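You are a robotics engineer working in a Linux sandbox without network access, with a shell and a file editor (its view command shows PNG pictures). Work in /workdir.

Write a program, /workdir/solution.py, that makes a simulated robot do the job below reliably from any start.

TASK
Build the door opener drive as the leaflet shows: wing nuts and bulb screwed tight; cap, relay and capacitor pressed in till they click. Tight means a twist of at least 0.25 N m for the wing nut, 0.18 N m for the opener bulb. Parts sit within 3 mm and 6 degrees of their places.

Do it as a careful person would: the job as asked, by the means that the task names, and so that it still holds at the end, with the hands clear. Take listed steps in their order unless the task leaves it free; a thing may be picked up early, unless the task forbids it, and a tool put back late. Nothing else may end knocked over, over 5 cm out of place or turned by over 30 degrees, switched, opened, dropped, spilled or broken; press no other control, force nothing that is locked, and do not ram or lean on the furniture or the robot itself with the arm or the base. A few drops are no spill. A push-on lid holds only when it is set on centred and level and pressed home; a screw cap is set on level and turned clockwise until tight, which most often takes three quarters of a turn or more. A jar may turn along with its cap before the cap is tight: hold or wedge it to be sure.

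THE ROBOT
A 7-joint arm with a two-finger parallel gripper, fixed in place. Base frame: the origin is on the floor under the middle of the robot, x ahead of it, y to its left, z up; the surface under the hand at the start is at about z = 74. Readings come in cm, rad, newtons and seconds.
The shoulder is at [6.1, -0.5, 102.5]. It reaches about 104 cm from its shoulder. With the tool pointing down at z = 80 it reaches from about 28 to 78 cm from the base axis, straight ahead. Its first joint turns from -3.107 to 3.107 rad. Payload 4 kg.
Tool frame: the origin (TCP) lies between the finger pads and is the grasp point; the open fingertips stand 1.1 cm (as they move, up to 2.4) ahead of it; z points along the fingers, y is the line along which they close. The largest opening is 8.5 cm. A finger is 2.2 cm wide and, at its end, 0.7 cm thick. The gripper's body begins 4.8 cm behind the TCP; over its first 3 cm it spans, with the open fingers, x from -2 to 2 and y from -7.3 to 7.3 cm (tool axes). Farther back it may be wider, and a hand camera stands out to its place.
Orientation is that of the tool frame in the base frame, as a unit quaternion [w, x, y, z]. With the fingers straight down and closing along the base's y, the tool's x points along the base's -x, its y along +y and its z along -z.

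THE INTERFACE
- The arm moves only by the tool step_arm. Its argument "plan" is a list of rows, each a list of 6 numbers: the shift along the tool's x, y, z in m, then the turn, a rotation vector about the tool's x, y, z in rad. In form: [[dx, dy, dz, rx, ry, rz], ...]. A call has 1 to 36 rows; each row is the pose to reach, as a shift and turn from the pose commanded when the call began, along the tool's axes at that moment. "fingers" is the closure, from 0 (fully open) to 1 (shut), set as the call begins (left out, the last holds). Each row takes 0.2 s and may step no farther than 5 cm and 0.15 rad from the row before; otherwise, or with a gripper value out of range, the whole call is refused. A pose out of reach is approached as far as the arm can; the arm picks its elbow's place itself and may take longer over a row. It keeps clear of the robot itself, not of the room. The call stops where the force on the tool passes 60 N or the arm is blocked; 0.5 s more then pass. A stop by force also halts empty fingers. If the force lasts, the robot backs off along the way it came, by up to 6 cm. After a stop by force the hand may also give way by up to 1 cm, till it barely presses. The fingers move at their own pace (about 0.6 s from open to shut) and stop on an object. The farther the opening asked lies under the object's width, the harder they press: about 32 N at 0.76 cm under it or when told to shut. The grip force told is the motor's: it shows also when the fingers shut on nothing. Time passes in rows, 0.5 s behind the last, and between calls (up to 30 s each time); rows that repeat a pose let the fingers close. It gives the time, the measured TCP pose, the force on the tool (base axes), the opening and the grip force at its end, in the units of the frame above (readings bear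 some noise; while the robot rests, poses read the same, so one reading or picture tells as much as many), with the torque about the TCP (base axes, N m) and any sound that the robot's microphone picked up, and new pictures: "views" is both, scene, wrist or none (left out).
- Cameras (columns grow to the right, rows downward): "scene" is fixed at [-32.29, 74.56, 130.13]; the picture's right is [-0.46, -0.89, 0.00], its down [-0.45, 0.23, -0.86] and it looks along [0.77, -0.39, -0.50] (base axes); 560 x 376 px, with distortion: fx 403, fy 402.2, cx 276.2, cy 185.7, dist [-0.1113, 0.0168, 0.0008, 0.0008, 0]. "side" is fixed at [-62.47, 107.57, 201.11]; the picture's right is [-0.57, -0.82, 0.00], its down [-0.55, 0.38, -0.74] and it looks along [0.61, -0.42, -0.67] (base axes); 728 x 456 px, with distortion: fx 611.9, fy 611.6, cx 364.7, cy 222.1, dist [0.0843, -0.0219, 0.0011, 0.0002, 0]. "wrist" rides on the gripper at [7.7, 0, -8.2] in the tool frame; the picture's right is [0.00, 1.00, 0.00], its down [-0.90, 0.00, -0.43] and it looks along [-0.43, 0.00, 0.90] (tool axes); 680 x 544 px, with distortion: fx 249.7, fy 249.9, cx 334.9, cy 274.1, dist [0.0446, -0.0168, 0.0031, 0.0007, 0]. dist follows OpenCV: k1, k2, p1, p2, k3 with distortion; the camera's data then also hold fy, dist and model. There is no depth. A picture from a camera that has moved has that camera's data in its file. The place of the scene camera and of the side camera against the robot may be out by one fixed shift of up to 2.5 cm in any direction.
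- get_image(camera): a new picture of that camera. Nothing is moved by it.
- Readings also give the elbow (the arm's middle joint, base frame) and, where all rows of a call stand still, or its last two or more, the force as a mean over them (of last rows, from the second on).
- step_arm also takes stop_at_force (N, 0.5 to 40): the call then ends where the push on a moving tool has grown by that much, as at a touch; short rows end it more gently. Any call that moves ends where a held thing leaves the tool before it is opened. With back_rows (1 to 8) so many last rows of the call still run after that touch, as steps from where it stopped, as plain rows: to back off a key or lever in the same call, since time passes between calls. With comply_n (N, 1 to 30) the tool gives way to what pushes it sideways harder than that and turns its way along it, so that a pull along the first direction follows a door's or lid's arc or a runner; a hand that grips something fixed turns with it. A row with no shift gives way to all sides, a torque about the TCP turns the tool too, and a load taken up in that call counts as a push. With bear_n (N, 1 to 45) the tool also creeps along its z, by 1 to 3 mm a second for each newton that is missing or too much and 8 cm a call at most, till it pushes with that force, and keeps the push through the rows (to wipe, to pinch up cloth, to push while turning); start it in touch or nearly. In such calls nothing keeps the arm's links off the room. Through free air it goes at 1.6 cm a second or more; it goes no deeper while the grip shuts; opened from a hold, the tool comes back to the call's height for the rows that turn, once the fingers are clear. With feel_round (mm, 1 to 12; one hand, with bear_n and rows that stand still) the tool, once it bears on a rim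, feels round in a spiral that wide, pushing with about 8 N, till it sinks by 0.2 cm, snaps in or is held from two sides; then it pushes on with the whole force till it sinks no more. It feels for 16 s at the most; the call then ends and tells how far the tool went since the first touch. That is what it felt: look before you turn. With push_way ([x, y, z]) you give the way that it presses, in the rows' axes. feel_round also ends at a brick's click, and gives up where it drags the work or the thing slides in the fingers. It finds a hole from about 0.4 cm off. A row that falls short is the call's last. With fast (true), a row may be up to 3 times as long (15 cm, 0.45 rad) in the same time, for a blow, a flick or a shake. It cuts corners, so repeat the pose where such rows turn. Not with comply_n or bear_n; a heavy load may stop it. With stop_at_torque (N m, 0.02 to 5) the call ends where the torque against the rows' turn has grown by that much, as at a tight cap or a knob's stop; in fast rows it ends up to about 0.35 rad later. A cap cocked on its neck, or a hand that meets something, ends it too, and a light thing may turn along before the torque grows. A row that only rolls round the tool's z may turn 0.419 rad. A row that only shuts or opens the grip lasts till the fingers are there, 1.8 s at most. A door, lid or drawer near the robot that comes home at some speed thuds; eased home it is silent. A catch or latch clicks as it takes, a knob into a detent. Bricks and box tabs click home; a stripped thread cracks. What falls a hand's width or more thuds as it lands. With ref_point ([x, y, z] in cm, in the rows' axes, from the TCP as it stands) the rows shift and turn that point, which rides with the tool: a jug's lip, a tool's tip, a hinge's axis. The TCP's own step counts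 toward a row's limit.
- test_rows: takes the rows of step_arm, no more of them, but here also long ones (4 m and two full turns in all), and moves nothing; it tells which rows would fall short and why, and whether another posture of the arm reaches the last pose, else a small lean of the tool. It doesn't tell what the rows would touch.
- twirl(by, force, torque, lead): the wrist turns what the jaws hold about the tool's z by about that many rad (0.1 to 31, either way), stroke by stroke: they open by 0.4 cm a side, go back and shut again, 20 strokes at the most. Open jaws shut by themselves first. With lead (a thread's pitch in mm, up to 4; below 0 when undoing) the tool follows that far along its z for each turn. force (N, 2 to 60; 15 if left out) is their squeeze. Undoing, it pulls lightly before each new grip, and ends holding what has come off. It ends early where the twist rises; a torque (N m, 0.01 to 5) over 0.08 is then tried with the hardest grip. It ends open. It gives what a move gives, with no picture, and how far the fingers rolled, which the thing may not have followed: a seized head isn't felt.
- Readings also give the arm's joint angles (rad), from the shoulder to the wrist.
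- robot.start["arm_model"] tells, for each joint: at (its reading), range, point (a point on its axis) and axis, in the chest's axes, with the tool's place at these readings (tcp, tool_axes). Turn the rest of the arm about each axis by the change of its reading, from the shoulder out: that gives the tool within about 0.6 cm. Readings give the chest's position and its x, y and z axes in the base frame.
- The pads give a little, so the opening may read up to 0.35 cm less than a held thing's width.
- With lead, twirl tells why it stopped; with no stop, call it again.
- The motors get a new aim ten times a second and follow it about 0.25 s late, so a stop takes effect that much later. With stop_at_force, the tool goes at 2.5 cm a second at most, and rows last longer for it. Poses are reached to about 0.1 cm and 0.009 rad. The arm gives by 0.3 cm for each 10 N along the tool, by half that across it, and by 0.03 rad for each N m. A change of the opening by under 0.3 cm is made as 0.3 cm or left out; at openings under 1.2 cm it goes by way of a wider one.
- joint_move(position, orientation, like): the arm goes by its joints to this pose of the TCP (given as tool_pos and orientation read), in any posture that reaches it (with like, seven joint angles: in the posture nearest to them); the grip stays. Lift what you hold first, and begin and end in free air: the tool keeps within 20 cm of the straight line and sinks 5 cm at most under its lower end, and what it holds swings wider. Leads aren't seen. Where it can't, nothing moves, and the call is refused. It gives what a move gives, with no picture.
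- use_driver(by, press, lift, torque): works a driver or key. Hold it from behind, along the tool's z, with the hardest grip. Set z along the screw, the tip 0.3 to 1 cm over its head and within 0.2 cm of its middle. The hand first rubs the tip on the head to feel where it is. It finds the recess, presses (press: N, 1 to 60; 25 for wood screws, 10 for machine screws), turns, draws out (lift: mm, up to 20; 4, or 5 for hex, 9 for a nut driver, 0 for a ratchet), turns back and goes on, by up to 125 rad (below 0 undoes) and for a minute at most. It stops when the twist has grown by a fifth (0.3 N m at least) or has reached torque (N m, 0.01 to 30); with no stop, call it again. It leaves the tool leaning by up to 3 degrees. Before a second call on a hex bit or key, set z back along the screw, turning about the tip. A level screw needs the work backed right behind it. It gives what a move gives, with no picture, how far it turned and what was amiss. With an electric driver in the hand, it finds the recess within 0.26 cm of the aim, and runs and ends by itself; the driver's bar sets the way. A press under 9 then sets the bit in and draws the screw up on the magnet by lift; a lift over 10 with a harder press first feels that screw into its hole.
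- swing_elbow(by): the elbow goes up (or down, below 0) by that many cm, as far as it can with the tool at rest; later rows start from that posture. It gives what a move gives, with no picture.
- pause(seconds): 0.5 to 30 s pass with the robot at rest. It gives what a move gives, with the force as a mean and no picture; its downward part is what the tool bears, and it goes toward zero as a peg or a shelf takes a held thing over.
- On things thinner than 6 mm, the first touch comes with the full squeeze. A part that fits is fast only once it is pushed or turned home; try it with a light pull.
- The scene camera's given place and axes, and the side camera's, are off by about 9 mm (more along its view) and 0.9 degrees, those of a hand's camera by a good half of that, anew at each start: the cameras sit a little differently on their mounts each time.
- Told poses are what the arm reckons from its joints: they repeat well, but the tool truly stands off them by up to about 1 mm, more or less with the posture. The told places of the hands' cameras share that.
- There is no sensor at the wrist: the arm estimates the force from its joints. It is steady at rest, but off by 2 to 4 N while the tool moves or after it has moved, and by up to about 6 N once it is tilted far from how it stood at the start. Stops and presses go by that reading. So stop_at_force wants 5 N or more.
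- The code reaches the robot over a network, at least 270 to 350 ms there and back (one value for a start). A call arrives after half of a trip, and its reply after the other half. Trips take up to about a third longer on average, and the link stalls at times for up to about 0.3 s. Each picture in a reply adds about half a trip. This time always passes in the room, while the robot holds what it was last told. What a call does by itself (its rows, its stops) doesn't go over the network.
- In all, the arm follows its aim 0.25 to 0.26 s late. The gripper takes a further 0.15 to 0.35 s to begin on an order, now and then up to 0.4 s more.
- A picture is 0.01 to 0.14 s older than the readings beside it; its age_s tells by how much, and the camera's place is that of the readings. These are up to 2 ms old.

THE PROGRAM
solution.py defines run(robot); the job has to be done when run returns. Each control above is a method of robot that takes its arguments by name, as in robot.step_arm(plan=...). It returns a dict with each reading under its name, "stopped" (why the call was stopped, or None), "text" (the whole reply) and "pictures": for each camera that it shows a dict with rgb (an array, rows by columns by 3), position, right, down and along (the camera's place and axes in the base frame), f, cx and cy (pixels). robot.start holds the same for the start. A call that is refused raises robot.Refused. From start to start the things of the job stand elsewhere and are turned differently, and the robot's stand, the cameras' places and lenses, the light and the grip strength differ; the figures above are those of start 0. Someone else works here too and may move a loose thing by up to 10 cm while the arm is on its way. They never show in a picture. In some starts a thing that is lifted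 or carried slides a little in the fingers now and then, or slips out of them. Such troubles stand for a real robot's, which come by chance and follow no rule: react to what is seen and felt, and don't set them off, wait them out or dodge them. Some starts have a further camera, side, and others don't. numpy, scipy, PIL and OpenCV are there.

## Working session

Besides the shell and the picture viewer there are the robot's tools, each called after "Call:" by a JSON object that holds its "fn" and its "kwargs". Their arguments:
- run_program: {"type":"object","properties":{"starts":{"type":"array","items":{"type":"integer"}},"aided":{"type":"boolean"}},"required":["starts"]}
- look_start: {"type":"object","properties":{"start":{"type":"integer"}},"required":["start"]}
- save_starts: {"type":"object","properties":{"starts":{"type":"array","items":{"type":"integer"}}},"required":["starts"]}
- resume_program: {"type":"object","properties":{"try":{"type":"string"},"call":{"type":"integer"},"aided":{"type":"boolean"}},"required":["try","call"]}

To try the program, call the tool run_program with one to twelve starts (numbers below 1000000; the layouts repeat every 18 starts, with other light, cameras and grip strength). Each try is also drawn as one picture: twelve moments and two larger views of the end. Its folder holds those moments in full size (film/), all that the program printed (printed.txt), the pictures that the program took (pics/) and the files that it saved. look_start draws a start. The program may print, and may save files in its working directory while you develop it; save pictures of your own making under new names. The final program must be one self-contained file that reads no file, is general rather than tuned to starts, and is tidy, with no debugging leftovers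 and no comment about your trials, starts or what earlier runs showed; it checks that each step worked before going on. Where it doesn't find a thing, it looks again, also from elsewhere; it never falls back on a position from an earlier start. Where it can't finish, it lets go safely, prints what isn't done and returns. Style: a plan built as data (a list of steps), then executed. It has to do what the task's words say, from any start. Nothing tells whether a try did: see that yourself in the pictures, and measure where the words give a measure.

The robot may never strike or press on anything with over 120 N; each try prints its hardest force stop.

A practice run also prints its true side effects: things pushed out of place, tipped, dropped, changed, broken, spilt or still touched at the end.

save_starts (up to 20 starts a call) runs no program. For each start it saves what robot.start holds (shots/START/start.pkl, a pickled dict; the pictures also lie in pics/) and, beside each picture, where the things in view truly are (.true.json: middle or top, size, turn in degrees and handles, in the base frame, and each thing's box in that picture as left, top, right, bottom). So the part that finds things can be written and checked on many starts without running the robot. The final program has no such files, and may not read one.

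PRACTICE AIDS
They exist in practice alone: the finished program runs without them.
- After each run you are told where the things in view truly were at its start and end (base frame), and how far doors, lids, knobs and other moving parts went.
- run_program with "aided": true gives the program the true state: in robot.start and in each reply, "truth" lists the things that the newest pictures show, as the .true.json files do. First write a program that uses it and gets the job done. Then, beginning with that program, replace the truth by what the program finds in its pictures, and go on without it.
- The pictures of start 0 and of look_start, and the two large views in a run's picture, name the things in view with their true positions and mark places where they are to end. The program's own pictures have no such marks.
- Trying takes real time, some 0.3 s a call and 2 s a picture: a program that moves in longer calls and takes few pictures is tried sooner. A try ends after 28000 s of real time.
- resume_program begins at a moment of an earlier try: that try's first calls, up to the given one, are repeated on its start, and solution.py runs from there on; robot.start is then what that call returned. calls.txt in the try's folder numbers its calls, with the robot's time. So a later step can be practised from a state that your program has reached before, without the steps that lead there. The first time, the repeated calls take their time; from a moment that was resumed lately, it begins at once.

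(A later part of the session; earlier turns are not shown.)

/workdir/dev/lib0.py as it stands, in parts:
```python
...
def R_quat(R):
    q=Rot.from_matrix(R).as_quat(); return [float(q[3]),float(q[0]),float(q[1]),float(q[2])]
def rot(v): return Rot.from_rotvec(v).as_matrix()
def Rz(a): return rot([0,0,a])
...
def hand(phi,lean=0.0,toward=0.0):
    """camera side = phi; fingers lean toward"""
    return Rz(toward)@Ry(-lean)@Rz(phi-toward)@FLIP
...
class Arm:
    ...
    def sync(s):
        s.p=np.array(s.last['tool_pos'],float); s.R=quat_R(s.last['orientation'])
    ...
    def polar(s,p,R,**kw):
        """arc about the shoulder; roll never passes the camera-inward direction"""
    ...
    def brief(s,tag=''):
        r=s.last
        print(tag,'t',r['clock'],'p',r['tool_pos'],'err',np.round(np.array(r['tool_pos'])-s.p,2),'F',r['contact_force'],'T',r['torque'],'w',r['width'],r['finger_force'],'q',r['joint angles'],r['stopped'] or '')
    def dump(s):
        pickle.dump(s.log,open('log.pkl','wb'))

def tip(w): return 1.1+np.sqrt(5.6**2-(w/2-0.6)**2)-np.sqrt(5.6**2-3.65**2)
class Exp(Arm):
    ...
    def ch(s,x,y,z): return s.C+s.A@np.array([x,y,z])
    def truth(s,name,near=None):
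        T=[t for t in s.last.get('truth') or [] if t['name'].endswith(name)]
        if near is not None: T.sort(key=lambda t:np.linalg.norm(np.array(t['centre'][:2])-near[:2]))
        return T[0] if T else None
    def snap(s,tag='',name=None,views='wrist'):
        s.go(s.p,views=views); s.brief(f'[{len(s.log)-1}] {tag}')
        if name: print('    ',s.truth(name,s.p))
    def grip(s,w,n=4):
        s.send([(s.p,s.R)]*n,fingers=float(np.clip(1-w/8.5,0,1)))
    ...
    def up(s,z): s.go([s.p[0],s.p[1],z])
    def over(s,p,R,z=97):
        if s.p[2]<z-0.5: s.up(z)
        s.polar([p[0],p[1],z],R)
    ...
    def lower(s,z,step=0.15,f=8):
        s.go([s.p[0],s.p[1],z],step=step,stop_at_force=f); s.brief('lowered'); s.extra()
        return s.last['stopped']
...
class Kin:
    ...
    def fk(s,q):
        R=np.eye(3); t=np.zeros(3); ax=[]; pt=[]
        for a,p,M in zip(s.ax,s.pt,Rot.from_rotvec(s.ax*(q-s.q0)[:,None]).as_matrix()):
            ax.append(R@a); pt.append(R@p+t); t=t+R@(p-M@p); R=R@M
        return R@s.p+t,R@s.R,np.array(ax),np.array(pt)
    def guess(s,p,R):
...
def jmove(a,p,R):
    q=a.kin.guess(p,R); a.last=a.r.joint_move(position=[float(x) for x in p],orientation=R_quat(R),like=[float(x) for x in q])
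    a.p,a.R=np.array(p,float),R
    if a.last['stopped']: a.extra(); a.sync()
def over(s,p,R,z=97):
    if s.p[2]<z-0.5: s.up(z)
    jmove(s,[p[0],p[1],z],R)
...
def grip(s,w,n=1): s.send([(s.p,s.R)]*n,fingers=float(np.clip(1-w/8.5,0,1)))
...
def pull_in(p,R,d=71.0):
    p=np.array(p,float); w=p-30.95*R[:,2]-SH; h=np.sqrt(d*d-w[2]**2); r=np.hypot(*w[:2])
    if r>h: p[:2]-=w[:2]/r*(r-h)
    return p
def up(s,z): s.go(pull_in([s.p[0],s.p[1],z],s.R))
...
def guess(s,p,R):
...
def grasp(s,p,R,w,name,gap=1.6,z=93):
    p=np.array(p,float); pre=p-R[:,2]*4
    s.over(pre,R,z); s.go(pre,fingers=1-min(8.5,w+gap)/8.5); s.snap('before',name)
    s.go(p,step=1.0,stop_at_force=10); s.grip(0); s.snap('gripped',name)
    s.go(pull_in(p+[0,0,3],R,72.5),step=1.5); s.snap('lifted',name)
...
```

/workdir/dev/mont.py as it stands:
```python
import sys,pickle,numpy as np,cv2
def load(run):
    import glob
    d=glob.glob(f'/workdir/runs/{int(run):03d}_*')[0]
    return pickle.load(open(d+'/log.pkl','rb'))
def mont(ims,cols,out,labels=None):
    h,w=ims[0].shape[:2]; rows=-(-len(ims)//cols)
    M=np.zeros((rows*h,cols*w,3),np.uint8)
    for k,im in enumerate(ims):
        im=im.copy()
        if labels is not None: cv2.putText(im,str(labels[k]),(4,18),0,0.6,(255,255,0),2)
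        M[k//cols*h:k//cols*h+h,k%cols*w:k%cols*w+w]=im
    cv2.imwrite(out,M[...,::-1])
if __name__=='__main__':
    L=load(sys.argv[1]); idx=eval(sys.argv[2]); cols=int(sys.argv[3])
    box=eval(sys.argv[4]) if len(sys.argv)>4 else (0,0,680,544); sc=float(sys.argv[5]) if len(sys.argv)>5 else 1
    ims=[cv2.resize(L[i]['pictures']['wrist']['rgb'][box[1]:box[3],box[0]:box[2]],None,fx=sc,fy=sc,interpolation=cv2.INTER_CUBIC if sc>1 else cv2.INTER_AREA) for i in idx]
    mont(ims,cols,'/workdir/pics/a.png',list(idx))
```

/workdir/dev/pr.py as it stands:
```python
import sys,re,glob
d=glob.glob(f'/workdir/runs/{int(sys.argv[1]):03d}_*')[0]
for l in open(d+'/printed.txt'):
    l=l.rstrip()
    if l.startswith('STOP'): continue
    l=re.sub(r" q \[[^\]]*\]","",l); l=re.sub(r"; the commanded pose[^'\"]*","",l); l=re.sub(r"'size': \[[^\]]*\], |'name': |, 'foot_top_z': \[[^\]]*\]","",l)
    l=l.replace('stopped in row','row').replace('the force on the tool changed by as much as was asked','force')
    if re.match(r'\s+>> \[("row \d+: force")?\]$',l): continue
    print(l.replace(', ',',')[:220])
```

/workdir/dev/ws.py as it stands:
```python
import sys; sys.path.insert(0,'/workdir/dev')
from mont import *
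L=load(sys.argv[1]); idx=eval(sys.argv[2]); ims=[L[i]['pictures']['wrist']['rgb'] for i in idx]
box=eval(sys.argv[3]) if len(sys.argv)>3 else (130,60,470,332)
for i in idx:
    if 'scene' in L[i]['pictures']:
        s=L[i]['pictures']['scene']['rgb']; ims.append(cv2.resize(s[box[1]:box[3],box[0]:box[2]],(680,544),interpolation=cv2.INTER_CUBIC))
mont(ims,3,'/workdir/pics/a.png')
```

```bash
cd /workdir; cat runs/018*/printed.txt
```

```text
ok  [0.67 0.63 0.   1.12 0.11 1.14 1.93] dq 0.0 maxmove 1.47 t 4.6 dev 3.5 sink 1.0
ok  [ 1.27  0.1   0.    1.99 -0.07  0.4  -2.21] dq 0.08 maxmove 4.15 t 12.8 dev 4.9 sink 0.0
ok  [ 0.27  0.59  0.    1.12  0.05  1.32 -0.27] dq 0.02 maxmove 1.89 t 6.6 dev 8.6 sink 0.0
ok  [-0.29  0.37  0.    1.44 -0.38  1.52 -0.67] dq 0.02 maxmove 0.55 t 2.4 dev 1.9 sink 0.0
ok  [ 1.45  0.8   0.    0.67 -0.14  1.68 -1.07] dq 0.05 maxmove 1.73 t 5.3 dev 16.4 sink 0.0
ok  [ 0.26  0.25  0.    1.71 -0.53  1.37  1.75] dq 0.01 maxmove 2.83 t 9.1 dev 7.4 sink 0.0
ok  [-0.7   0.47  0.    1.44 -0.58  1.33 -1.47] dq 0.02 maxmove 3.22 t 10.2 dev 6.2 sink 0.0
ok  [ 0.54  0.14  0.    1.74 -0.45  1.09  0.4 ] dq 0.05 maxmove 1.87 t 6.4 dev 8.3 sink 0.0
ok  [-0.21  0.64  0.    0.94 -0.16  1.5   1.42] dq 0.01 maxmove 1.01 t 3.9 dev 6.8 sink 0.0
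ok  [ 0.09 -0.32  0.    2.33  0.4   0.41  1.22] dq 0.01 maxmove 1.38 t 4.4 dev 2.8 sink 0.0
ok  [ 0.78 -0.05  0.    2.16  0.84  1.1  -0.08] dq 0.13 maxmove 1.31 t 4.7 dev 2.6 sink 2.0
ok  [0.02 0.44 0.   1.24 0.01 1.33 2.12] dq 0.01 maxmove 2.18 t 7.3 dev 1.4 sink 0.2
ok  [ 1.08  0.52  0.    1.32 -0.59  1.43 -1.84] dq 0.01 maxmove 3.96 t 12.4 dev 11.4 sink 0.7
ok  [ 1.56  0.72  0.    1.    0.68  1.36 -1.68] dq 0.04 maxmove 1.27 t 4.6 dev 6.7 sink 5.5
ok  [ 1.53  0.08  0.    1.76  0.31  1.14 -2.  ] dq 0.04 maxmove 0.76 t 2.8 dev 1.3 sink 0.0
ok  [ 1.1   0.14  0.    1.78  0.12  1.02 -2.52] dq 0.07 maxmove 0.51 t 2.5 dev 0.4 sink 0.0
ok  [-0.12  0.22  0.    1.83  0.33  0.57  0.73] dq 0.01 maxmove 3.23 t 10.2 dev 9.4 sink 0.3
ok  [ 1.59  0.57  0.    1.13  0.48  1.4  -1.15] dq 0.03 maxmove 1.87 t 6.4 dev 17.3 sink 0.0
ok  [ 1.5   0.32  0.    1.59 -0.2   1.11 -1.89] dq 0.02 maxmove 0.75 t 3.1 dev 1.4 sink 0.1
ok  [ 1.23 -0.06  0.    2.15  0.47  0.57 -1.01] dq 0.04 maxmove 0.89 t 3.6 dev 2.0 sink 0.4
ok  [ 0.9   0.5   0.    1.24  0.26  1.11 -0.89] dq 0.02 maxmove 0.91 t 3.2 dev 2.2 sink 0.0
ok  [-0.3   0.08  0.    1.89 -0.13  0.92 -0.68] dq 0.08 maxmove 1.21 t 4.0 dev 7.9 sink 0.0
ok  [ 1.29  0.82  0.    0.69 -0.52  1.67  1.3 ] dq 0.02 maxmove 1.97 t 6.8 dev 22.2 sink 0.0
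ok  [ 1.11  0.51  0.    1.32  0.19  1.3  -0.31] dq 0.01 maxmove 1.6 t 5.6 dev 2.6 sink 0.0
ok  [0.85 0.66 0.   1.09 0.47 1.4  0.86] dq 0.01 maxmove 1.16 t 4.3 dev 1.1 sink 0.0
ok  [ 1.5   0.46  0.    1.35 -0.08  1.26  1.55] dq 0.02 maxmove 0.69 t 3.1 dev 5.5 sink 0.9
ok  [-0.26  0.45  0.    1.42 -0.32  1.4   1.86] dq 0.01 maxmove 1.75 t 5.4 dev 14.6 sink 0.2
ok  [ 0.68  0.66  0.    0.99 -0.34  1.54 -0.75] dq 0.01 maxmove 2.62 t 8.5 dev 6.0 sink 0.0
ok  [ 0.12  0.46  0.    1.36  0.38  0.87 -0.96] dq 0.01 maxmove 0.73 t 3.0 dev 5.5 sink 1.7
ok  [ 0.83  0.35  0.    1.97  1.13  0.92 -1.31] dq 0.04 maxmove 0.76 t 3.1 dev 1.6 sink 0.0
ok  [1.13 0.48 0.   1.32 0.01 1.33 1.75] dq 0.01 maxmove 3.07 t 9.8 dev 2.3 sink 1.0
ok  [ 1.39  0.04  0.    2.   -0.68  0.59  1.06] dq 0.09 maxmove 0.74 t 3.1 dev 2.4 sink 0.0
ok  [ 0.34  0.44  0.    1.49  0.06  0.89 -0.33] dq 0.01 maxmove 1.38 t 5.0 dev 10.7 sink 0.0
ok  [-0.51 -0.07  0.    2.18 -0.79  0.64  0.39] dq 0.01 maxmove 0.85 t 3.4 dev 1.4 sink 0.0
ok  [ 1.65  0.56  0.    1.32  0.72  1.17 -1.65] dq 0.01 maxmove 2.15 t 6.8 dev 11.5 sink 4.1
ok  [-0.39  0.5   0.    1.3  -0.28  0.95  1.52] dq 0.01 maxmove 3.15 t 10.1 dev 17.1 sink 3.3
ok  [-0.49  0.24  0.    1.56 -0.14  1.37  0.51] dq 0.06 maxmove 1.0 t 3.8 dev 0.5 sink 0.0
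ok  [0.03 0.44 0.   1.43 0.25 1.25 0.79] dq 0.01 maxmove 0.48 t 2.4 dev 1.0 sink 0.0
ok  [-0.64  0.33  0.    1.64 -0.37  1.35  0.61] dq 0.02 maxmove 0.66 t 2.8 dev 1.5 sink 1.3
ok  [-0.07  0.28  0.    1.69  0.21  1.05  0.26] dq 0.01 maxmove 0.59 t 2.6 dev 1.6 sink 1.1
ok  [0.55 0.3  0.   1.6  0.46 1.53 0.2 ] dq 0.05 maxmove 0.62 t 2.6 dev 1.4 sink 0.0
ok  [ 0.47  0.61  0.    1.12  0.02  1.42 -0.58] dq 0.01 maxmove 0.78 t 3.2 dev 0.7 sink 0.0
ok  [0.19 0.44 0.   1.36 0.26 1.44 1.55] dq 0.05 maxmove 2.12 t 7.0 dev 1.3 sink 0.0
ok  [1.76 0.09 0.   2.14 0.86 0.84 0.97] dq 0.15 maxmove 1.61 t 4.9 dev 9.2 sink 0.0
ok  [0.07 0.39 0.   1.49 0.37 1.33 1.4 ] dq 0.01 maxmove 1.55 t 5.1 dev 11.5 sink 0.0
ok  [ 1.67  0.73  0.    0.99  0.4   1.52 -2.13] dq 0.03 maxmove 3.53 t 11.1 dev 17.1 sink 0.0
ok  [ 0.52  0.66  0.    1.29 -0.68  1.41  1.89] dq 0.02 maxmove 4.0 t 12.4 dev 4.2 sink 3.8
ok  [ 0.92  0.66  0.    1.02 -0.06  1.46 -2.23] dq 0.02 maxmove 4.11 t 12.8 dev 1.7 sink 0.9
ok  [0.92 0.9  0.   0.51 0.06 1.72 1.09] dq 0.05 maxmove 3.31 t 10.5 dev 0.2 sink 0.0
ok  [ 0.07  0.24  0.    1.66 -0.15  0.9   0.13] dq 0.02 maxmove 1.15 t 3.8 dev 6.6 sink 0.0
ok  [ 1.52  0.3   0.    1.49 -0.05  1.02 -2.11] dq 0.02 maxmove 2.26 t 7.4 dev 12.4 sink 0.0
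ok  [ 0.75 -0.    0.    2.08 -0.34  0.55  2.33] dq 0.07 maxmove 4.45 t 13.8 dev 3.2 sink 0.0
ok  [ 0.2   0.5   0.    1.67  0.62  1.61 -2.33] dq 0.04 maxmove 4.68 t 14.3 dev 6.8 sink 5.6
ok  [ 0.39  0.14  0.    1.7   0.06  1.31 -2.2 ] dq 0.02 maxmove 0.55 t 2.6 dev 1.8 sink 0.5
ok  [-0.01  0.43  0.    1.27 -0.24  1.37 -0.9 ] dq 0.03 maxmove 1.3 t 4.7 dev 1.4 sink 0.0
ok  [ 1.1   0.14  0.    1.66 -0.06  1.2   1.46] dq 0.04 maxmove 2.37 t 7.7 dev 6.4 sink 0.0
ok  [-0.1   0.    0.    1.97 -0.13  0.76  0.25] dq 0.39 maxmove 1.21 t 4.4 dev 7.1 sink 0.0
ok  [0.19 0.45 0.   1.46 0.42 0.98 1.53] dq 0.02 maxmove 1.28 t 4.7 dev 0.6 sink 0.0
ok  [0.18 0.52 0.   1.3  0.41 1.48 0.25] dq 0.03 maxmove 1.27 t 4.6 dev 0.7 sink 0.3
ok  [ 0.86 -0.12  0.    2.23 -1.    0.74  2.43] dq 0.06 maxmove 2.17 t 7.2 dev 8.4 sink 2.1
```

```bash
cd /workdir; cat > solution.py <<'E'
exec(open('/workdir/dev/lib0.py').read())
def run(robot):
    a=Exp(robot); D=np.radians; a.kin=Kin(pickle.load(open('/workdir/shots/5/start.pkl','rb')))
    np.set_printoptions(precision=2,suppress=True,linewidth=200)
    U=lambda t:np.array([np.cos(D(t)),np.sin(D(t)),0]); ez=np.array([0,0,1.])
    tb=lambda x,y,z=0:U(-45)*x+U(45)*y+ez*(74+z)
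    T=Rz(D(-83-43)); c=np.array([85.4,26.8,78.8]); c2=tb(44,48,1.9); p=c2+T@(a.p-c); R=T@a.R
    a.up(88)
    def go(p,R,tag):
        q=a.kin.guess(p,R); q0=np.array(a.last['joint angles']); t0=a.last['clock']
        P=np.array([a.kin.fk(q0+(q-q0)*k/20)[0] for k in range(21)]); sink=min(P[0,2],P[-1,2])-P[:,2].min()
        try: jmove(a,p,R); print('ok',tag,q,np.array(a.last['joint angles']),sink,a.last['clock']-t0); return True
        except robot.Refused as e: print('NO',tag,q0,q,sink,R_quat(R))
    p0,R0=a.p.copy(),a.R.copy()
    for z in (88,88.1,89,91,93,96,100):
        p[2]=z
        if go(p,R,z): go(p0,R0,'back')
    a.up(95)
    go(np.array([16,45,100.]),hand(D(60)),'left')
    for z in (100,96,93,91,90,88):
        go(np.array([16,45,z]),hand(D(110),D(25),D(20)),('25',z))
        go(np.array([16,45,z]),hand(D(110),D(40),D(20)),('40',z))
E
```

```text
(no output)
```

Call:
{"fn": "resume_program", "kwargs": {"try": "016_start5", "call": 464, "aided": true}}

```text
start 5: the program ran to its end; ended at 1064 s after 27 calls; force stops 0; side effects: do bulb is still touched; picture: runs/019_start5/film.png
truly, at the start (base frame, cm): flanged bearing middle [22.7, 43.0, 75.0], turned 102.0 degrees; flanged bearing middle [43.1, 60.5, 75.0], turned -41.0 degrees; drive shaft middle [37.8, 59.0, 80.4], turned -45.0 degrees; nylon gear middle [28.7, 51.8, 75.6], turned 19.0 degrees; shaft spacer middle [13.2, 63.2, 74.6], turned 59.0 degrees; bearing bridge middle [24.4, 63.3, 75.3], turned 45.0 degrees; chain sprocket middle [63.9, 39.8, 74.8], turned 45.0 degrees; control board middle [73.3, 10.0, 74.8], turned -6.0 degrees; wing nut middle [48.7, 9.3, 75.0], turned 137.0 degrees; wing nut middle [37.7, 18.6, 75.0], turned 130.0 degrees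; shaft cap middle [57.2, -2.8, 74.8], turned 69.0 degrees; motor capacitor middle [62.1, 4.1, 75.7], turned -97.0 degrees; motor relay middle [79.3, -2.5, 75.5], turned -159.0 degrees; opener bulb middle [85.3, 26.9, 75.9], turned 171.0 degrees
truly, at the end (base frame, cm): flanged bearing middle [45.8, 33.6, 82.4], turned -26.0 degrees; nylon gear middle [45.8, 33.6, 78.5], turned 37.0 degrees; shaft spacer middle [45.8, 33.6, 80.7], turned 43.0 degrees; bearing bridge middle [45.8, 33.6, 82.2], turned 135.0 degrees; chain sprocket middle [45.8, 33.7, 84.3], turned 35.0 degrees; control board middle [52.8, 38.6, 77.9], turned -45.0 degrees; wing nut middle [49.9, 29.6, 83.6], turned 141.0 degrees; wing nut middle [41.7, 37.8, 83.6], turned 147.0 degrees; shaft cap middle [45.8, 33.6, 86.0], turned 145.0 degrees; motor capacitor middle [52.5, 22.2, 77.5], turned -64.0 degrees; motor relay middle [35.4, 38.4, 76.5], turned -45.0 degrees; opener bulb middle [16.8, 43.3, 87.6], turned 162.0 degrees; opener chassis middle [48.1, 33.9, 78.6], turned -45.0 degrees
00000000000045
ok back [ 0.23  1.14  0.    0.65 -0.39  0.84  0.7 ] [ 0.22  1.14 -0.04  0.65 -0.34  0.84  0.69] 1.3856269837592805 9.200000000000045
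ok 100 [ 0.32  0.79  0.    1.    0.6   1.51 -1.86] [ 0.33  0.79  0.01  1.    0.59  1.5  -1.85] 0.36309408340170535 9.099999999999909
ok back [ 0.23  1.14  0.    0.65 -0.39  0.84  0.7 ] [ 0.23  1.14 -0.01  0.65 -0.36  0.84  0.69] 0.3445069993049117 9.099999999999909
ok left [ 1.35  0.4   0.    1.5  -0.    1.24 -0.3 ] [ 1.34  0.4  -0.01  1.5   0.01  1.24 -0.31] 0.0 3.900000000000091
ok ('25', 100) [1.63 0.31 0.   1.74 0.5  1.01 0.04] [ 1.58  0.31 -0.06  1.75  0.53  1.02  0.02] 0.625797092206497 2.3999999999998636
NO ('40', 100) [ 1.58  0.31 -0.06  1.75  0.53  1.02  0.02] [ 1.79  0.33  0.    1.87  0.84  1.03 -0.36] 0.24042453150065057 [0.19617469496901105, 0.5389855446957564, 0.7697511313200571, 0.28016649959323553]
ok ('25', 96) [ 1.63  0.36  0.    1.82  0.54  0.91 -0.03] [ 1.62  0.36 -0.01  1.82  0.55  0.91 -0.04] 0.0 1.6000000000001364
NO ('40', 96) [ 1.62  0.36 -0.01  1.82  0.55  0.91 -0.04] [ 1.79  0.4   0.    1.93  0.9   0.95 -0.48] 0.261611142102808 [0.19617469496901105, 0.5389855446957564, 0.7697511313200571, 0.28016649959323553]
ok ('25', 93) [ 1.63  0.4   0.    1.86  0.58  0.83 -0.1 ] [ 1.63  0.4   0.    1.87  0.58  0.83 -0.1 ] 0.0 1.5
NO ('40', 93) [ 1.63  0.4   0.    1.87  0.58  0.83 -0.1 ] [ 1.79  0.45  0.    1.97  0.96  0.89 -0.57] 0.2602007239521953 [0.19617469496901105, 0.5389855446957564, 0.7697511313200571, 0.28016649959323553]
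ok ('25', 91) [ 1.63  0.44  0.    1.89  0.61  0.78 -0.14] [ 1.64  0.43  0.02  1.9   0.61  0.78 -0.15] 0.0 1.2999999999999545
NO ('40', 91) [ 1.64  0.43  0.02  1.9   0.61  0.78 -0.15] [ 1.79  0.49  0.    1.99  1.    0.86 -0.64] 0.29687180934162427 [0.19617469496901105, 0.5389855446957564, 0.7697511313200571, 0.28016649959323553]
ok ('25', 90) [ 1.63  0.45  0.    1.91  0.63  0.75 -0.17] [ 1.64  0.45  0.02  1.91  0.63  0.75 -0.17] 0.0 1.400000000000091
NO ('40', 90) [ 1.64  0.45  0.02  1.91  0.63  0.75 -0.17] [ 1.79  0.51  0.    2.    1.03  0.84 -0.67] 0.3121864443437943 [0.19617469496901105, 0.5389855446957564, 0.7697511313200571, 0.28016649959323553]
ok ('25', 88) [ 1.63  0.49  0.    1.93  0.67  0.71 -0.22] [ 1.63  0.49  0.    1.93  0.68  0.71 -0.24] 0.0 1.3999999999998636
NO ('40', 88) [ 1.63  0.49  0.    1.93  0.68  0.71 -0.24] [ 1.79  0.56  0.    2.02  1.08  0.81 -0.74] 0.2944401145899036 [0.19617469496901105, 0.5389855446957564, 0.7697511313200571, 0.28016649959323553]
```

```bash
cd /workdir; cat runs/019*/printed.txt | cut -c1-220
```

```text
NO 88 [ 0.22  1.15 -0.02  0.64 -0.37  0.85  0.7 ] [ 0.32  0.9   0.    1.18  0.63  1.27 -2.03] 4.940415213811747 [0.20135253129203348, 0.7145797304643018, -0.6314595802909283, 0.22381189738407822]
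NO 88.1 [ 0.22  1.15 -0.02  0.64 -0.37  0.85  0.7 ] [ 0.32  0.9   0.    1.17  0.63  1.28 -2.02] 4.885976202356943 [0.20135253129203348, 0.7145797304643018, -0.6314595802909283, 0.22381189738407822]
ok 89 [ 0.32  0.89  0.    1.17  0.62  1.29 -2.01] [ 0.34  0.89  0.04  1.17  0.6   1.28 -1.99] 4.39640984860435 10.600000000000023
ok back [ 0.23  1.14  0.    0.65 -0.39  0.84  0.7 ] [ 0.23  1.14 -0.01  0.65 -0.38  0.84  0.7 ] 4.437145726312195 9.200000000000045
ok 91 [ 0.32  0.87  0.    1.14  0.62  1.33 -1.99] [ 0.34  0.87  0.05  1.14  0.58  1.32 -1.96] 3.510228234166007 9.199999999999932
ok back [ 0.23  1.14  0.    0.65 -0.39  0.84  0.7 ] [ 0.22  1.14 -0.03  0.65 -0.35  0.84  0.69] 3.510646837798177 9.200000000000045
ok 93 [ 0.32  0.85  0.    1.12  0.61  1.36 -1.96] [ 0.32  0.85 -0.01  1.12  0.62  1.36 -1.96] 2.5331594345109636 9.299999999999955
ok back [ 0.23  1.14  0.    0.65 -0.39  0.84  0.7 ] [ 0.22  1.14 -0.03  0.64 -0.34  0.84  0.68] 2.634487288411748 9.200000000000045
ok 96 [ 0.32  0.82  0.    1.08  0.6   1.42 -1.92] [ 0.33  0.81  0.01  1.08  0.59  1.41 -1.91] 1.4373418327701586 9.200000000000045
ok back [ 0.23  1.14  0.    0.65 -0.39  0.84  0.7 ] [ 0.22  1.14 -0.04  0.65 -0.34  0.84  0.69] 1.3856269837592805 9.200000000000045
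ok 100 [ 0.32  0.79  0.    1.    0.6   1.51 -1.86] [ 0.33  0.79  0.01  1.    0.59  1.5  -1.85] 0.36309408340170535 9.099999999999909
ok back [ 0.23  1.14  0.    0.65 -0.39  0.84  0.7 ] [ 0.23  1.14 -0.01  0.65 -0.36  0.84  0.69] 0.3445069993049117 9.099999999999909
ok left [ 1.35  0.4   0.    1.5  -0.    1.24 -0.3 ] [ 1.34  0.4  -0.01  1.5   0.01  1.24 -0.31] 0.0 3.900000000000091
ok ('25', 100) [1.63 0.31 0.   1.74 0.5  1.01 0.04] [ 1.58  0.31 -0.06  1.75  0.53  1.02  0.02] 0.625797092206497 2.3999999999998636
NO ('40', 100) [ 1.58  0.31 -0.06  1.75  0.53  1.02  0.02] [ 1.79  0.33  0.    1.87  0.84  1.03 -0.36] 0.24042453150065057 [0.19617469496901105, 0.5389855446957564, 0.7697511313200571, 0.28016649959323553]
ok ('25', 96) [ 1.63  0.36  0.    1.82  0.54  0.91 -0.03] [ 1.62  0.36 -0.01  1.82  0.55  0.91 -0.04] 0.0 1.6000000000001364
NO ('40', 96) [ 1.62  0.36 -0.01  1.82  0.55  0.91 -0.04] [ 1.79  0.4   0.    1.93  0.9   0.95 -0.48] 0.261611142102808 [0.19617469496901105, 0.5389855446957564, 0.7697511313200571, 0.28016649959323553]
ok ('25', 93) [ 1.63  0.4   0.    1.86  0.58  0.83 -0.1 ] [ 1.63  0.4   0.    1.87  0.58  0.83 -0.1 ] 0.0 1.5
NO ('40', 93) [ 1.63  0.4   0.    1.87  0.58  0.83 -0.1 ] [ 1.79  0.45  0.    1.97  0.96  0.89 -0.57] 0.2602007239521953 [0.19617469496901105, 0.5389855446957564, 0.7697511313200571, 0.28016649959323553]
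ok ('25', 91) [ 1.63  0.44  0.    1.89  0.61  0.78 -0.14] [ 1.64  0.43  0.02  1.9   0.61  0.78 -0.15] 0.0 1.2999999999999545
NO ('40', 91) [ 1.64  0.43  0.02  1.9   0.61  0.78 -0.15] [ 1.79  0.49  0.    1.99  1.    0.86 -0.64] 0.29687180934162427 [0.19617469496901105, 0.5389855446957564, 0.7697511313200571, 0.28016649959323553]
ok ('25', 90) [ 1.63  0.45  0.    1.91  0.63  0.75 -0.17] [ 1.64  0.45  0.02  1.91  0.63  0.75 -0.17] 0.0 1.400000000000091
NO ('40', 90) [ 1.64  0.45  0.02  1.91  0.63  0.75 -0.17] [ 1.79  0.51  0.    2.    1.03  0.84 -0.67] 0.3121864443437943 [0.19617469496901105, 0.5389855446957564, 0.7697511313200571, 0.28016649959323553]
ok ('25', 88) [ 1.63  0.49  0.    1.93  0.67  0.71 -0.22] [ 1.63  0.49  0.    1.93  0.68  0.71 -0.24] 0.0 1.3999999999998636
NO ('40', 88) [ 1.63  0.49  0.    1.93  0.68  0.71 -0.24] [ 1.79  0.56  0.    2.02  1.08  0.81 -0.74] 0.2944401145899036 [0.19617469496901105, 0.5389855446957564, 0.7697511313200571, 0.28016649959323553]
```

```bash
cd /workdir; cat > solution.py <<'E'
exec(open('/workdir/dev/lib0.py').read())
def run(robot):
    a=Exp(robot); D=np.radians; a.kin=Kin(pickle.load(open('/workdir/shots/5/start.pkl','rb')))
    U=lambda t:np.array([np.cos(D(t)),np.sin(D(t)),0]); ez=np.array([0,0,1.])
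    tb=lambda x,y,z=0:U(-45)*x+U(45)*y+ez*(74+z)
    T=Rz(D(-83-43)); c=np.array([85.4,26.8,78.8]); c2=tb(44,48,1.9); q=c2+T@(a.p-c); R=T@a.R
    a.up(88); jmove(a,[q[0],q[1],94],R); a.go(q+ez); a.lower(q[2]); a.snap('down','bulb'); a.grip(6.2); a.go(a.p-a.R[:,2]*4); a.snap('staged','bulb'); a.up(88); a.snap('staged','bulb')
    t=a.truth('bulb'); c=np.array(t['centre']); u=U(-83)*np.cos(D(10))+ez*np.sin(D(10))
    g=c+u*1.9; R=hand(D(97),D(50),D(97)); p=g-R[:,2]*(tip(4.6)-1.1)
    jmove(a,[64,5,95],hand(0))
    a.grasp(p,R,4.6,'bulb',z=90); a.up(95)
    T=Rz(D(-110+83))@rot(np.cross(U(-83),ez)*D(80)); T=T if (T@R)[:,2]@U(70)>0 else Rz(np.pi)@T; print((T@R).round(2))
    q=a.ch(11.67,4.40,3.36+4.2+0.5)+T@(p-c); print(a.kin.guess(q,T@R),a.last['joint angles'])
    jmove(a,[64,15,100],hand(D(100)))
    a.over(q,T@R,95); a.go(q+ez); a.go(q,step=0.5); a.snap('above','bulb',views='both')
    a.lower(q[2]-3.2); a.snap('low','bulb')
    a.dump()
E
```

```text
(no output)
```

Call:
{"fn": "resume_program", "kwargs": {"try": "016_start5", "call": 464, "aided": true}}

```text
start 5: the program crashed; ended at 1004 s after 22 calls; force stops 0; side effects: do bulb is still touched; picture: runs/020_start5/film.png
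truly, at the start (base frame, cm): flanged bearing middle [22.7, 43.0, 75.0], turned 102.0 degrees; flanged bearing middle [43.1, 60.5, 75.0], turned -41.0 degrees; drive shaft middle [37.8, 59.0, 80.4], turned -45.0 degrees; nylon gear middle [28.7, 51.8, 75.6], turned 19.0 degrees; shaft spacer middle [13.2, 63.2, 74.6], turned 59.0 degrees; bearing bridge middle [24.4, 63.3, 75.3], turned 45.0 degrees; chain sprocket middle [63.9, 39.8, 74.8], turned 45.0 degrees; control board middle [73.3, 10.0, 74.8], turned -6.0 degrees; wing nut middle [48.7, 9.3, 75.0], turned 137.0 degrees; wing nut middle [37.7, 18.6, 75.0], turned 130.0 degrees; shaft cap middle [57.2, -2.8, 74.8], turned 69.0 degrees; motor capacitor middle [62.1, 4.1, 75.7], turned -97.0 degrees; motor relay middle [79.3, -2.5, 75.5], turned -159.0 degrees; opener bulb middle [85.3, 26.9, 75.9], turned 171.0 degrees
truly, at the end (base frame, cm): flanged bearing middle [45.8, 33.6, 82.4], turned -26.0 degrees; nylon gear middle [45.8, 33.6, 78.5], turned 37.0 degrees; shaft spacer middle [45.8, 33.6, 80.7], turned 43.0 degrees; bearing bridge middle [45.8, 33.6, 82.2], turned 135.0 degrees; chain sprocket middle [45.8, 33.7, 84.3], turned 35.0 degrees; control board middle [52.8, 38.6, 77.9], turned -45.0 degrees; wing nut middle [49.9, 29.6, 83.6], turned 141.0 degrees; wing nut middle [41.7, 37.8, 83.6], turned 147.0 degrees; shaft cap middle [45.8, 33.6, 86.0], turned 145.0 degrees; motor capacitor middle [52.5, 22.2, 77.5], turned -64.0 degrees; motor relay middle [35.4, 38.4, 76.5], turned -45.0 degrees; opener bulb middle [64.1, 16.1, 97.1], turned 85.0 degrees; opener chassis middle [48.1, 33.9, 78.6], turned -45.0 degrees
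 80, 'foot_top_z': [72.5, 79.3]}
[1] staged t 972.6 p [65.12, 3.85, 80.45] err [-0.   -0.02  0.01] F [-0.4, -1.7, 0.1] T [0.03, 0.03, 0.04] w 6.19 0.0 q [0.375, 1.018, 0.033, 1.196, 0.621, 1.173, -2.121] 
     {'name': 'opener bulb', 'centre': [65.6, 2.7, 75.9], 'size': [4.6, 4.6, 8.4], 'yaw': 43.0, 'tilt': 80, 'foot_top_z': [72.5, 79.3]}
[2] staged t 974.9 p [65.08, 3.91, 87.99] err [-0.04  0.04 -0.01] F [-0.4, -2.0, 0.4] T [0.25, 0.02, 0.04] w 6.19 0.1 q [0.375, 0.913, 0.033, 1.154, 0.593, 1.293, -2.03] 
     {'name': 'opener bulb', 'centre': [65.6, 2.7, 75.9], 'size': [4.6, 4.6, 8.4], 'yaw': 43.0, 'tilt': 80, 'foot_top_z': [72.5, 79.3]}
[3] before t 991.3 p [66.3, -3.01, 79.54] err [-0.    0.02  0.04] F [-0.1, -0.6, 0.0] T [-0.12, -0.01, -0.05] w 6.19 0.0 q [-0.41, 1.302, -0.031, 0.744, -0.7, 1.609, 2.246] 
     {'name': 'opener bulb', 'centre': [65.6, 2.7, 75.9], 'size': [4.6, 4.6, 8.4], 'yaw': 43.0, 'tilt': 80, 'foot_top_z': [72.5, 79.3]}
[4] gripped t 996.7 p [65.92, -0.01, 76.94] err [-0.01 -0.03  0.01] F [-0.2, 0.3, -1.2] T [0.08, 0.12, -0.09] w 4.51 39.1 q [-0.377, 1.302, -0.047, 0.838, -0.707, 1.511, 2.279] 
     {'name': 'opener bulb', 'centre': [65.8, 2.9, 75.9], 'size': [4.6, 4.6, 8.4], 'yaw': 41.0, 'tilt': 80, 'foot_top_z': [72.5, 79.3]}
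[5] lifted t 999.0 p [65.89, 0.01, 79.89] err [-0.04 -0.01 -0.04] F [1.4, -0.4, -0.3] T [-0.24, 0.12, 0.32] w 4.51 39.6 q [-0.368, 1.251, -0.024, 0.852, -0.726, 1.545, 2.264] 
     {'name': 'opener bulb', 'centre': [65.8, 2.9, 78.8], 'size': [4.6, 4.6, 8.4], 'yaw': 41.0, 'tilt': 80, 'foot_top_z': [75.4, 82.3]}
[[-0.3  -0.94  0.17]
 [-0.81  0.34  0.47]
 [-0.5   0.   -0.87]]
[ 0.27911184  0.72224423  0.          1.64040399 -0.79193166  0.60458214
 -1.57381515] [-0.368, 1.059, -0.028, 0.773, -0.737, 1.74, 2.077]
Traceback (most recent call last):
  File "solution.py", line 15, in run
    a.over(q,T@R,95); a.go(q+ez); a.go(q,step=0.5); a.snap('above','bulb',views='both')
    ~~~~~~^^^^^^^^^^
  File "<string>", line 158, in over
  File "<string>", line 138, in jmove
Refused: it found no way there; nothing moved
```

```bash
cd /workdir; python3 dev/pr.py 20; python3 dev/mont.py 20 "[0,1,3,5,6,7]" 3
```

```text
lowered t 968.2 p [65.43,1.55,77.26] err [ 0.04 -0.04  0.09] F [0.1,-0.7,2.0] T [-0.03,0.31,-0.01] w 4.48 39.4
[0] down t 969.2 p [65.43,1.55,77.26] err [ 0.04 -0.04  0.09] F [0.4,-0.8,2.5] T [-0.07,0.32,0.0] w 4.48 40.1
     {'opener bulb','centre': [65.6,2.7,75.9],'yaw': 43.0,'tilt': 80}
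[1] staged t 972.6 p [65.12,3.85,80.45] err [-0.   -0.02  0.01] F [-0.4,-1.7,0.1] T [0.03,0.03,0.04] w 6.19 0.0
     {'opener bulb','centre': [65.6,2.7,75.9],'yaw': 43.0,'tilt': 80}
[2] staged t 974.9 p [65.08,3.91,87.99] err [-0.04  0.04 -0.01] F [-0.4,-2.0,0.4] T [0.25,0.02,0.04] w 6.19 0.1
     {'opener bulb','centre': [65.6,2.7,75.9],'yaw': 43.0,'tilt': 80}
[3] before t 991.3 p [66.3,-3.01,79.54] err [-0.    0.02  0.04] F [-0.1,-0.6,0.0] T [-0.12,-0.01,-0.05] w 6.19 0.0
     {'opener bulb','centre': [65.6,2.7,75.9],'yaw': 43.0,'tilt': 80}
[4] gripped t 996.7 p [65.92,-0.01,76.94] err [-0.01 -0.03  0.01] F [-0.2,0.3,-1.2] T [0.08,0.12,-0.09] w 4.51 39.1
     {'opener bulb','centre': [65.8,2.9,75.9],'yaw': 41.0,'tilt': 80}
[5] lifted t 999.0 p [65.89,0.01,79.89] err [-0.04 -0.01 -0.04] F [1.4,-0.4,-0.3] T [-0.24,0.12,0.32] w 4.51 39.6
     {'opener bulb','centre': [65.8,2.9,78.8],'yaw': 41.0,'tilt': 80}
[[-0.3  -0.94  0.17]
 [-0.81  0.34  0.47]
 [-0.5   0.   -0.87]]
[ 0.27911184  0.72224423  0.          1.64040399 -0.79193166  0.60458214
 -1.57381515] [-0.368,1.059,-0.028,0.773,-0.737,1.74,2.077]
Traceback (most recent call last):
  File "solution.py",line 15,in run
    a.over(q,T@R,95); a.go(q+ez); a.go(q,step=0.5); a.snap('above','bulb',views='both')
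    ~~~~~~^^^^^^^^^^
  File "<string>",line 158,in over
  File "<string>",line 138,in jmove
Refused: it found no way there; nothing movedTraceback (most recent call last):
  File "/workdir/dev/mont.py", line 15, in <module>
    L=load(sys.argv[1]); idx=eval(sys.argv[2]); cols=int(sys.argv[3])
  File "/workdir/dev/mont.py", line 5, in load
    return pickle.load(open(d+'/log.pkl','rb'))
                       ~~~~^^^^^^^^^^^^^^^^^^^
FileNotFoundError: [Errno 2] No such file or directory: '/workdir/runs/020_start5/log.pkl'
```

```bash
cd /workdir; cat >> dev/lib0.py <<'E'
_jm=jmove
def jmove(a,p,R,depth=0):
    q=a.kin.guess(p,R); q0=np.array(a.last['joint angles'])
    P=np.array([a.kin.fk(q0+(q-q0)*k/20)[0] for k in range(21)]); sink=min(P[0,2],P[-1,2])-P[:,2].min()
    if sink>2 and depth<2:
        pm,Rm=a.kin.fk((q0+q)/2)[:2]; pm[2]=max(P[0,2],P[-1,2]); jmove(a,pull_in(pm,Rm),Rm,depth+1); jmove(a,p,R,depth+1)
    else: _jm(a,p,R)
E
cat > solution.py <<'E'
exec(open('/workdir/dev/lib0.py').read())
def run(robot):
    a=Exp(robot); D=np.radians; a.kin=Kin(pickle.load(open('/workdir/shots/5/start.pkl','rb')))
    U=lambda t:np.array([np.cos(D(t)),np.sin(D(t)),0]); ez=np.array([0,0,1.])
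    R=hand(D(97),D(50),D(97)); p=np.array([65.92,-0.01,76.94]); c=np.array([65.8,2.9,75.9])
    T=Rz(D(-110+83))@rot(np.cross(U(-83),ez)*D(80)); T=T if (T@R)[:,2]@U(70)>0 else Rz(np.pi)@T
    q=a.ch(11.67,4.40,3.36+4.2+0.5)+T@(p-c)
    a.over(q,T@R,97); a.go(q+ez); a.go(q,step=0.5); a.snap('above','bulb',views='both')
    a.lower(q[2]-3.2); a.snap('low','bulb',views='both')
    a.dump()
E
tail -3 runs/020*/calls.txt
```

```text
483 999.0 s step_arm
484 1000.7 s step_arm
485 1003.9 s joint_move
```

Call:
{"fn": "resume_program", "kwargs": {"try": "020_start5", "call": 485, "aided": true}}

```text
start 5: the program crashed; ended at 1004 s after 1 calls; force stops 0; side effects: do bulb is still touched; picture: runs/021_start5/film.png
truly, at the start (base frame, cm): flanged bearing middle [22.7, 43.0, 75.0], turned 102.0 degrees; flanged bearing middle [43.1, 60.5, 75.0], turned -41.0 degrees; drive shaft middle [37.8, 59.0, 80.4], turned -45.0 degrees; nylon gear middle [28.7, 51.8, 75.6], turned 19.0 degrees; shaft spacer middle [13.2, 63.2, 74.6], turned 59.0 degrees; bearing bridge middle [24.4, 63.3, 75.3], turned 45.0 degrees; chain sprocket middle [63.9, 39.8, 74.8], turned 45.0 degrees; control board middle [73.3, 10.0, 74.8], turned -6.0 degrees; wing nut middle [48.7, 9.3, 75.0], turned 137.0 degrees; wing nut middle [37.7, 18.6, 75.0], turned 130.0 degrees; shaft cap middle [57.2, -2.8, 74.8], turned 69.0 degrees; motor capacitor middle [62.1, 4.1, 75.7], turned -97.0 degrees; motor relay middle [79.3, -2.5, 75.5], turned -159.0 degrees; opener bulb middle [85.3, 26.9, 75.9], turned 171.0 degrees
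truly, at the end (base frame, cm): flanged bearing middle [45.8, 33.6, 82.4], turned -26.0 degrees; nylon gear middle [45.8, 33.6, 78.5], turned 37.0 degrees; shaft spacer middle [45.8, 33.6, 80.7], turned 43.0 degrees; bearing bridge middle [45.8, 33.6, 82.2], turned 135.0 degrees; chain sprocket middle [45.8, 33.7, 84.3], turned 35.0 degrees; control board middle [52.8, 38.6, 77.9], turned -45.0 degrees; wing nut middle [49.9, 29.6, 83.6], turned 141.0 degrees; wing nut middle [41.7, 37.8, 83.6], turned 147.0 degrees; shaft cap middle [45.8, 33.6, 86.0], turned 145.0 degrees; motor capacitor middle [52.5, 22.2, 77.5], turned -64.0 degrees; motor relay middle [35.4, 38.4, 76.5], turned -45.0 degrees; opener bulb middle [64.1, 16.1, 97.1], turned 85.0 degrees; opener chassis middle [48.1, 33.9, 78.6], turned -45.0 degrees
Traceback (most recent call last):
  File "solution.py", line 8, in run
    a.over(q,T@R,97); a.go(q+ez); a.go(q,step=0.5); a.snap('above','bulb',views='both')
    ~~~~~~^^^^^^^^^^
  File "<string>", line 158, in over
  File "<string>", line 186, in jmove
  File "<string>", line 138, in jmove
Refused: it found no way there; nothing moved
```

```bash
cd /workdir; python3 dev/pr.py 21; python3 dev/ws.py 21 "[0,1,1]"
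```

```text
Traceback (most recent call last):
  File "solution.py",line 8,in run
    a.over(q,T@R,97); a.go(q+ez); a.go(q,step=0.5); a.snap('above','bulb',views='both')
    ~~~~~~^^^^^^^^^^
  File "<string>",line 158,in over
  File "<string>",line 186,in jmove
  File "<string>",line 138,in jmove
Refused: it found no way there; nothing movedTraceback (most recent call last):
  File "/workdir/dev/ws.py", line 3, in <module>
    L=load(sys.argv[1]); idx=eval(sys.argv[2]); ims=[L[i]['pictures']['wrist']['rgb'] for i in idx]
  File "/workdir/dev/mont.py", line 5, in load
    return pickle.load(open(d+'/log.pkl','rb'))
                       ~~~~^^^^^^^^^^^^^^^^^^^
FileNotFoundError: [Errno 2] No such file or directory: '/workdir/runs/021_start5/log.pkl'
```

View /workdir/pics/a.png

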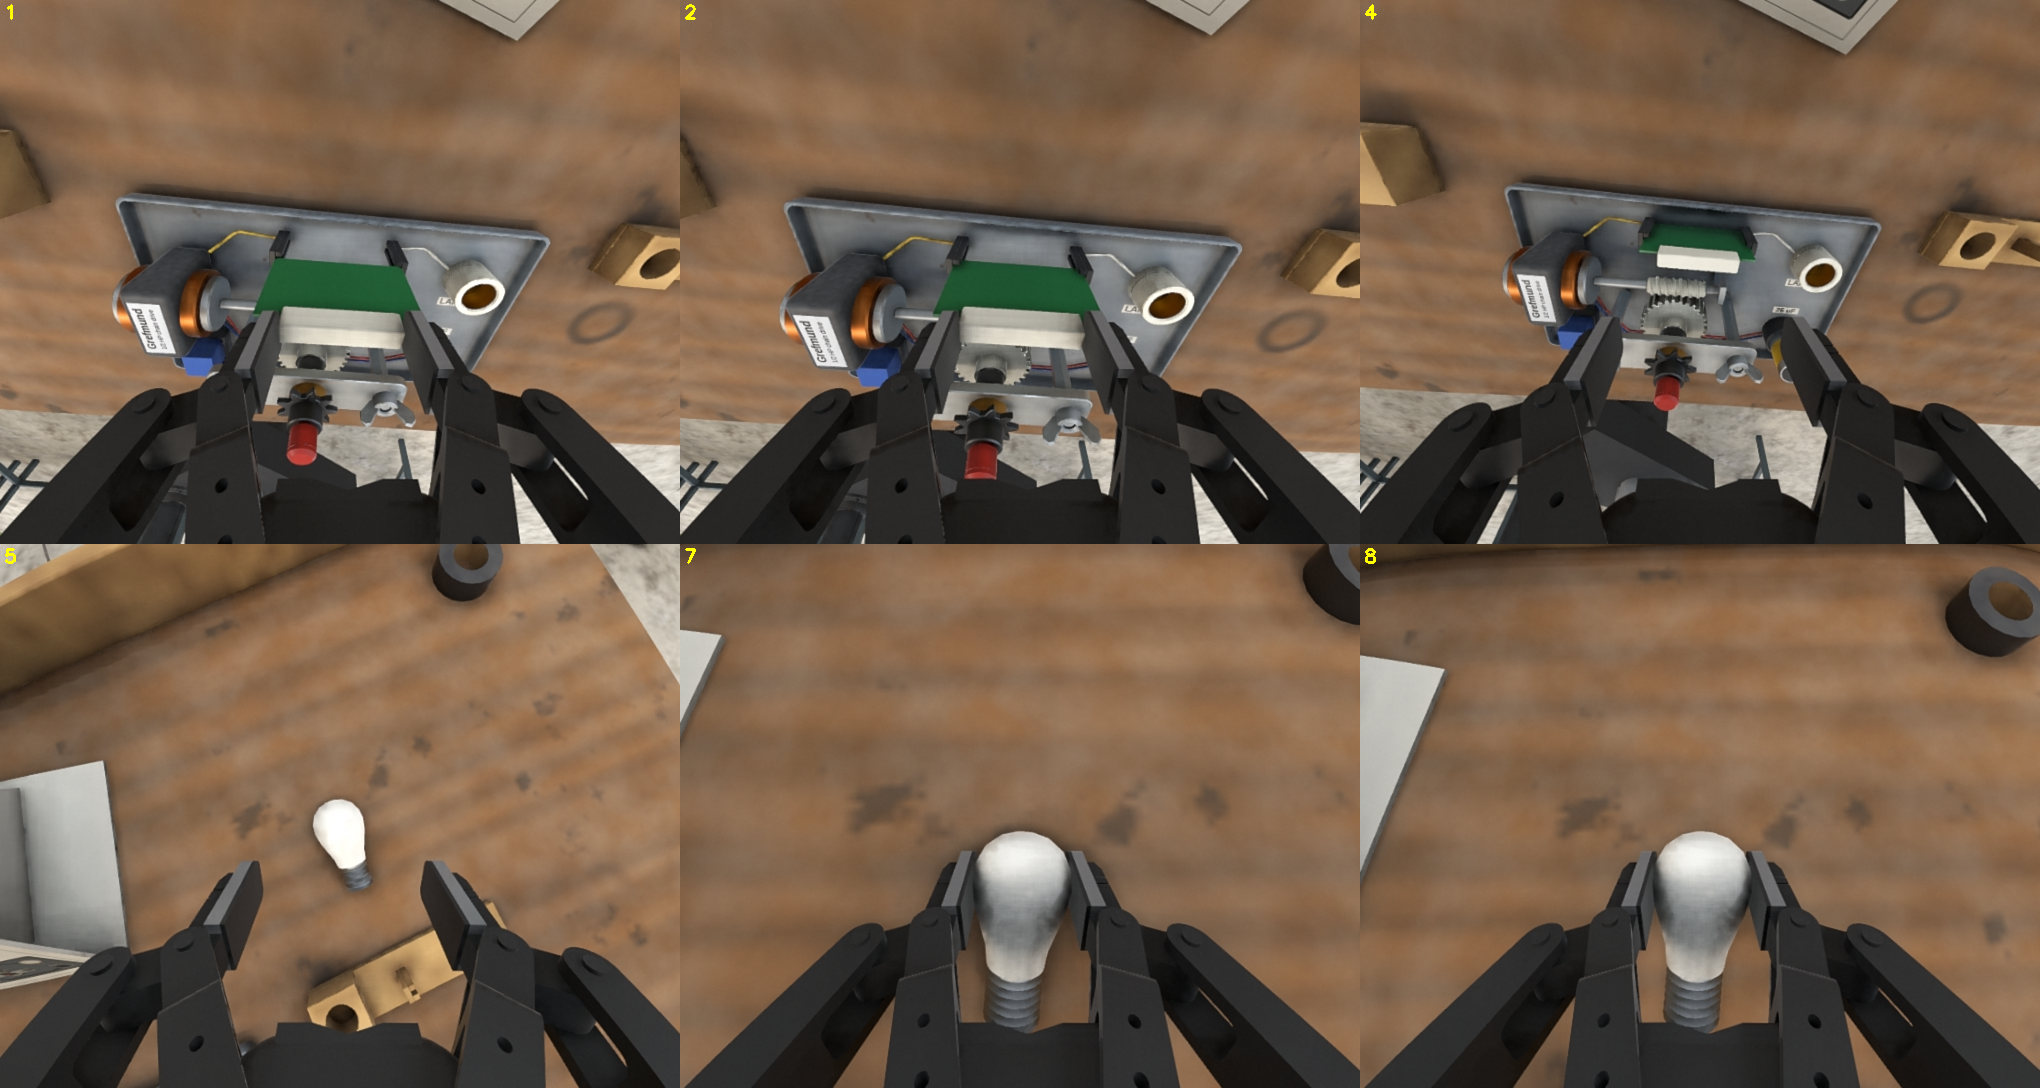

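```bash
cd /workdir; cat > solution.py <<'E'
exec(open('/workdir/dev/lib0.py').read())
def run(robot):
    a=Exp(robot); D=np.radians; a.kin=Kin(pickle.load(open('/workdir/shots/5/start.pkl','rb')))
    np.set_printoptions(precision=2,suppress=True,linewidth=200)
    U=lambda t:np.array([np.cos(D(t)),np.sin(D(t)),0]); ez=np.array([0,0,1.])
    R=hand(D(97),D(50),D(97)); p=np.array([65.92,-0.01,76.94]); c=np.array([65.8,2.9,75.9])
    T=Rz(D(-110+83))@rot(np.cross(U(-83),ez)*D(80)); T=T if (T@R)[:,2]@U(70)>0 else Rz(np.pi)@T
    q=a.ch(11.67,4.40,3.36+4.2+0.5)+T@(p-c); q[2]=97
    qa=np.array(a.last['joint angles']); qb=a.kin.guess(q,T@R); print(qa,qb,q)
    for f in (1,0.9,0.75,0.5,0.25,0.5,0.75,0.9,1):
        qq=qa+(qb-qa)*f; pp,RR=a.kin.fk(qq)[:2]; t0=a.last['clock']
        try: a.last=robot.joint_move(position=pp.tolist(),orientation=R_quat(RR),like=qq.tolist()); print('ok',f,pp,qq,a.last['joint angles'],a.last['clock']-t0)
        except robot.Refused as e: print('NO',f,pp,qq)
    a.sync(); a.polar(q,T@R); a.brief('polar')
    q=a.ch(11.67,4.40,3.36+4.2+0.5)+T@(p-c)
    a.go(q+ez); a.go(q,step=0.5); a.snap('above','bulb',views='both')
    a.lower(q[2]-3.2); a.snap('low','bulb',views='both')
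    a.dump()
E
```

```text
(no output)
```

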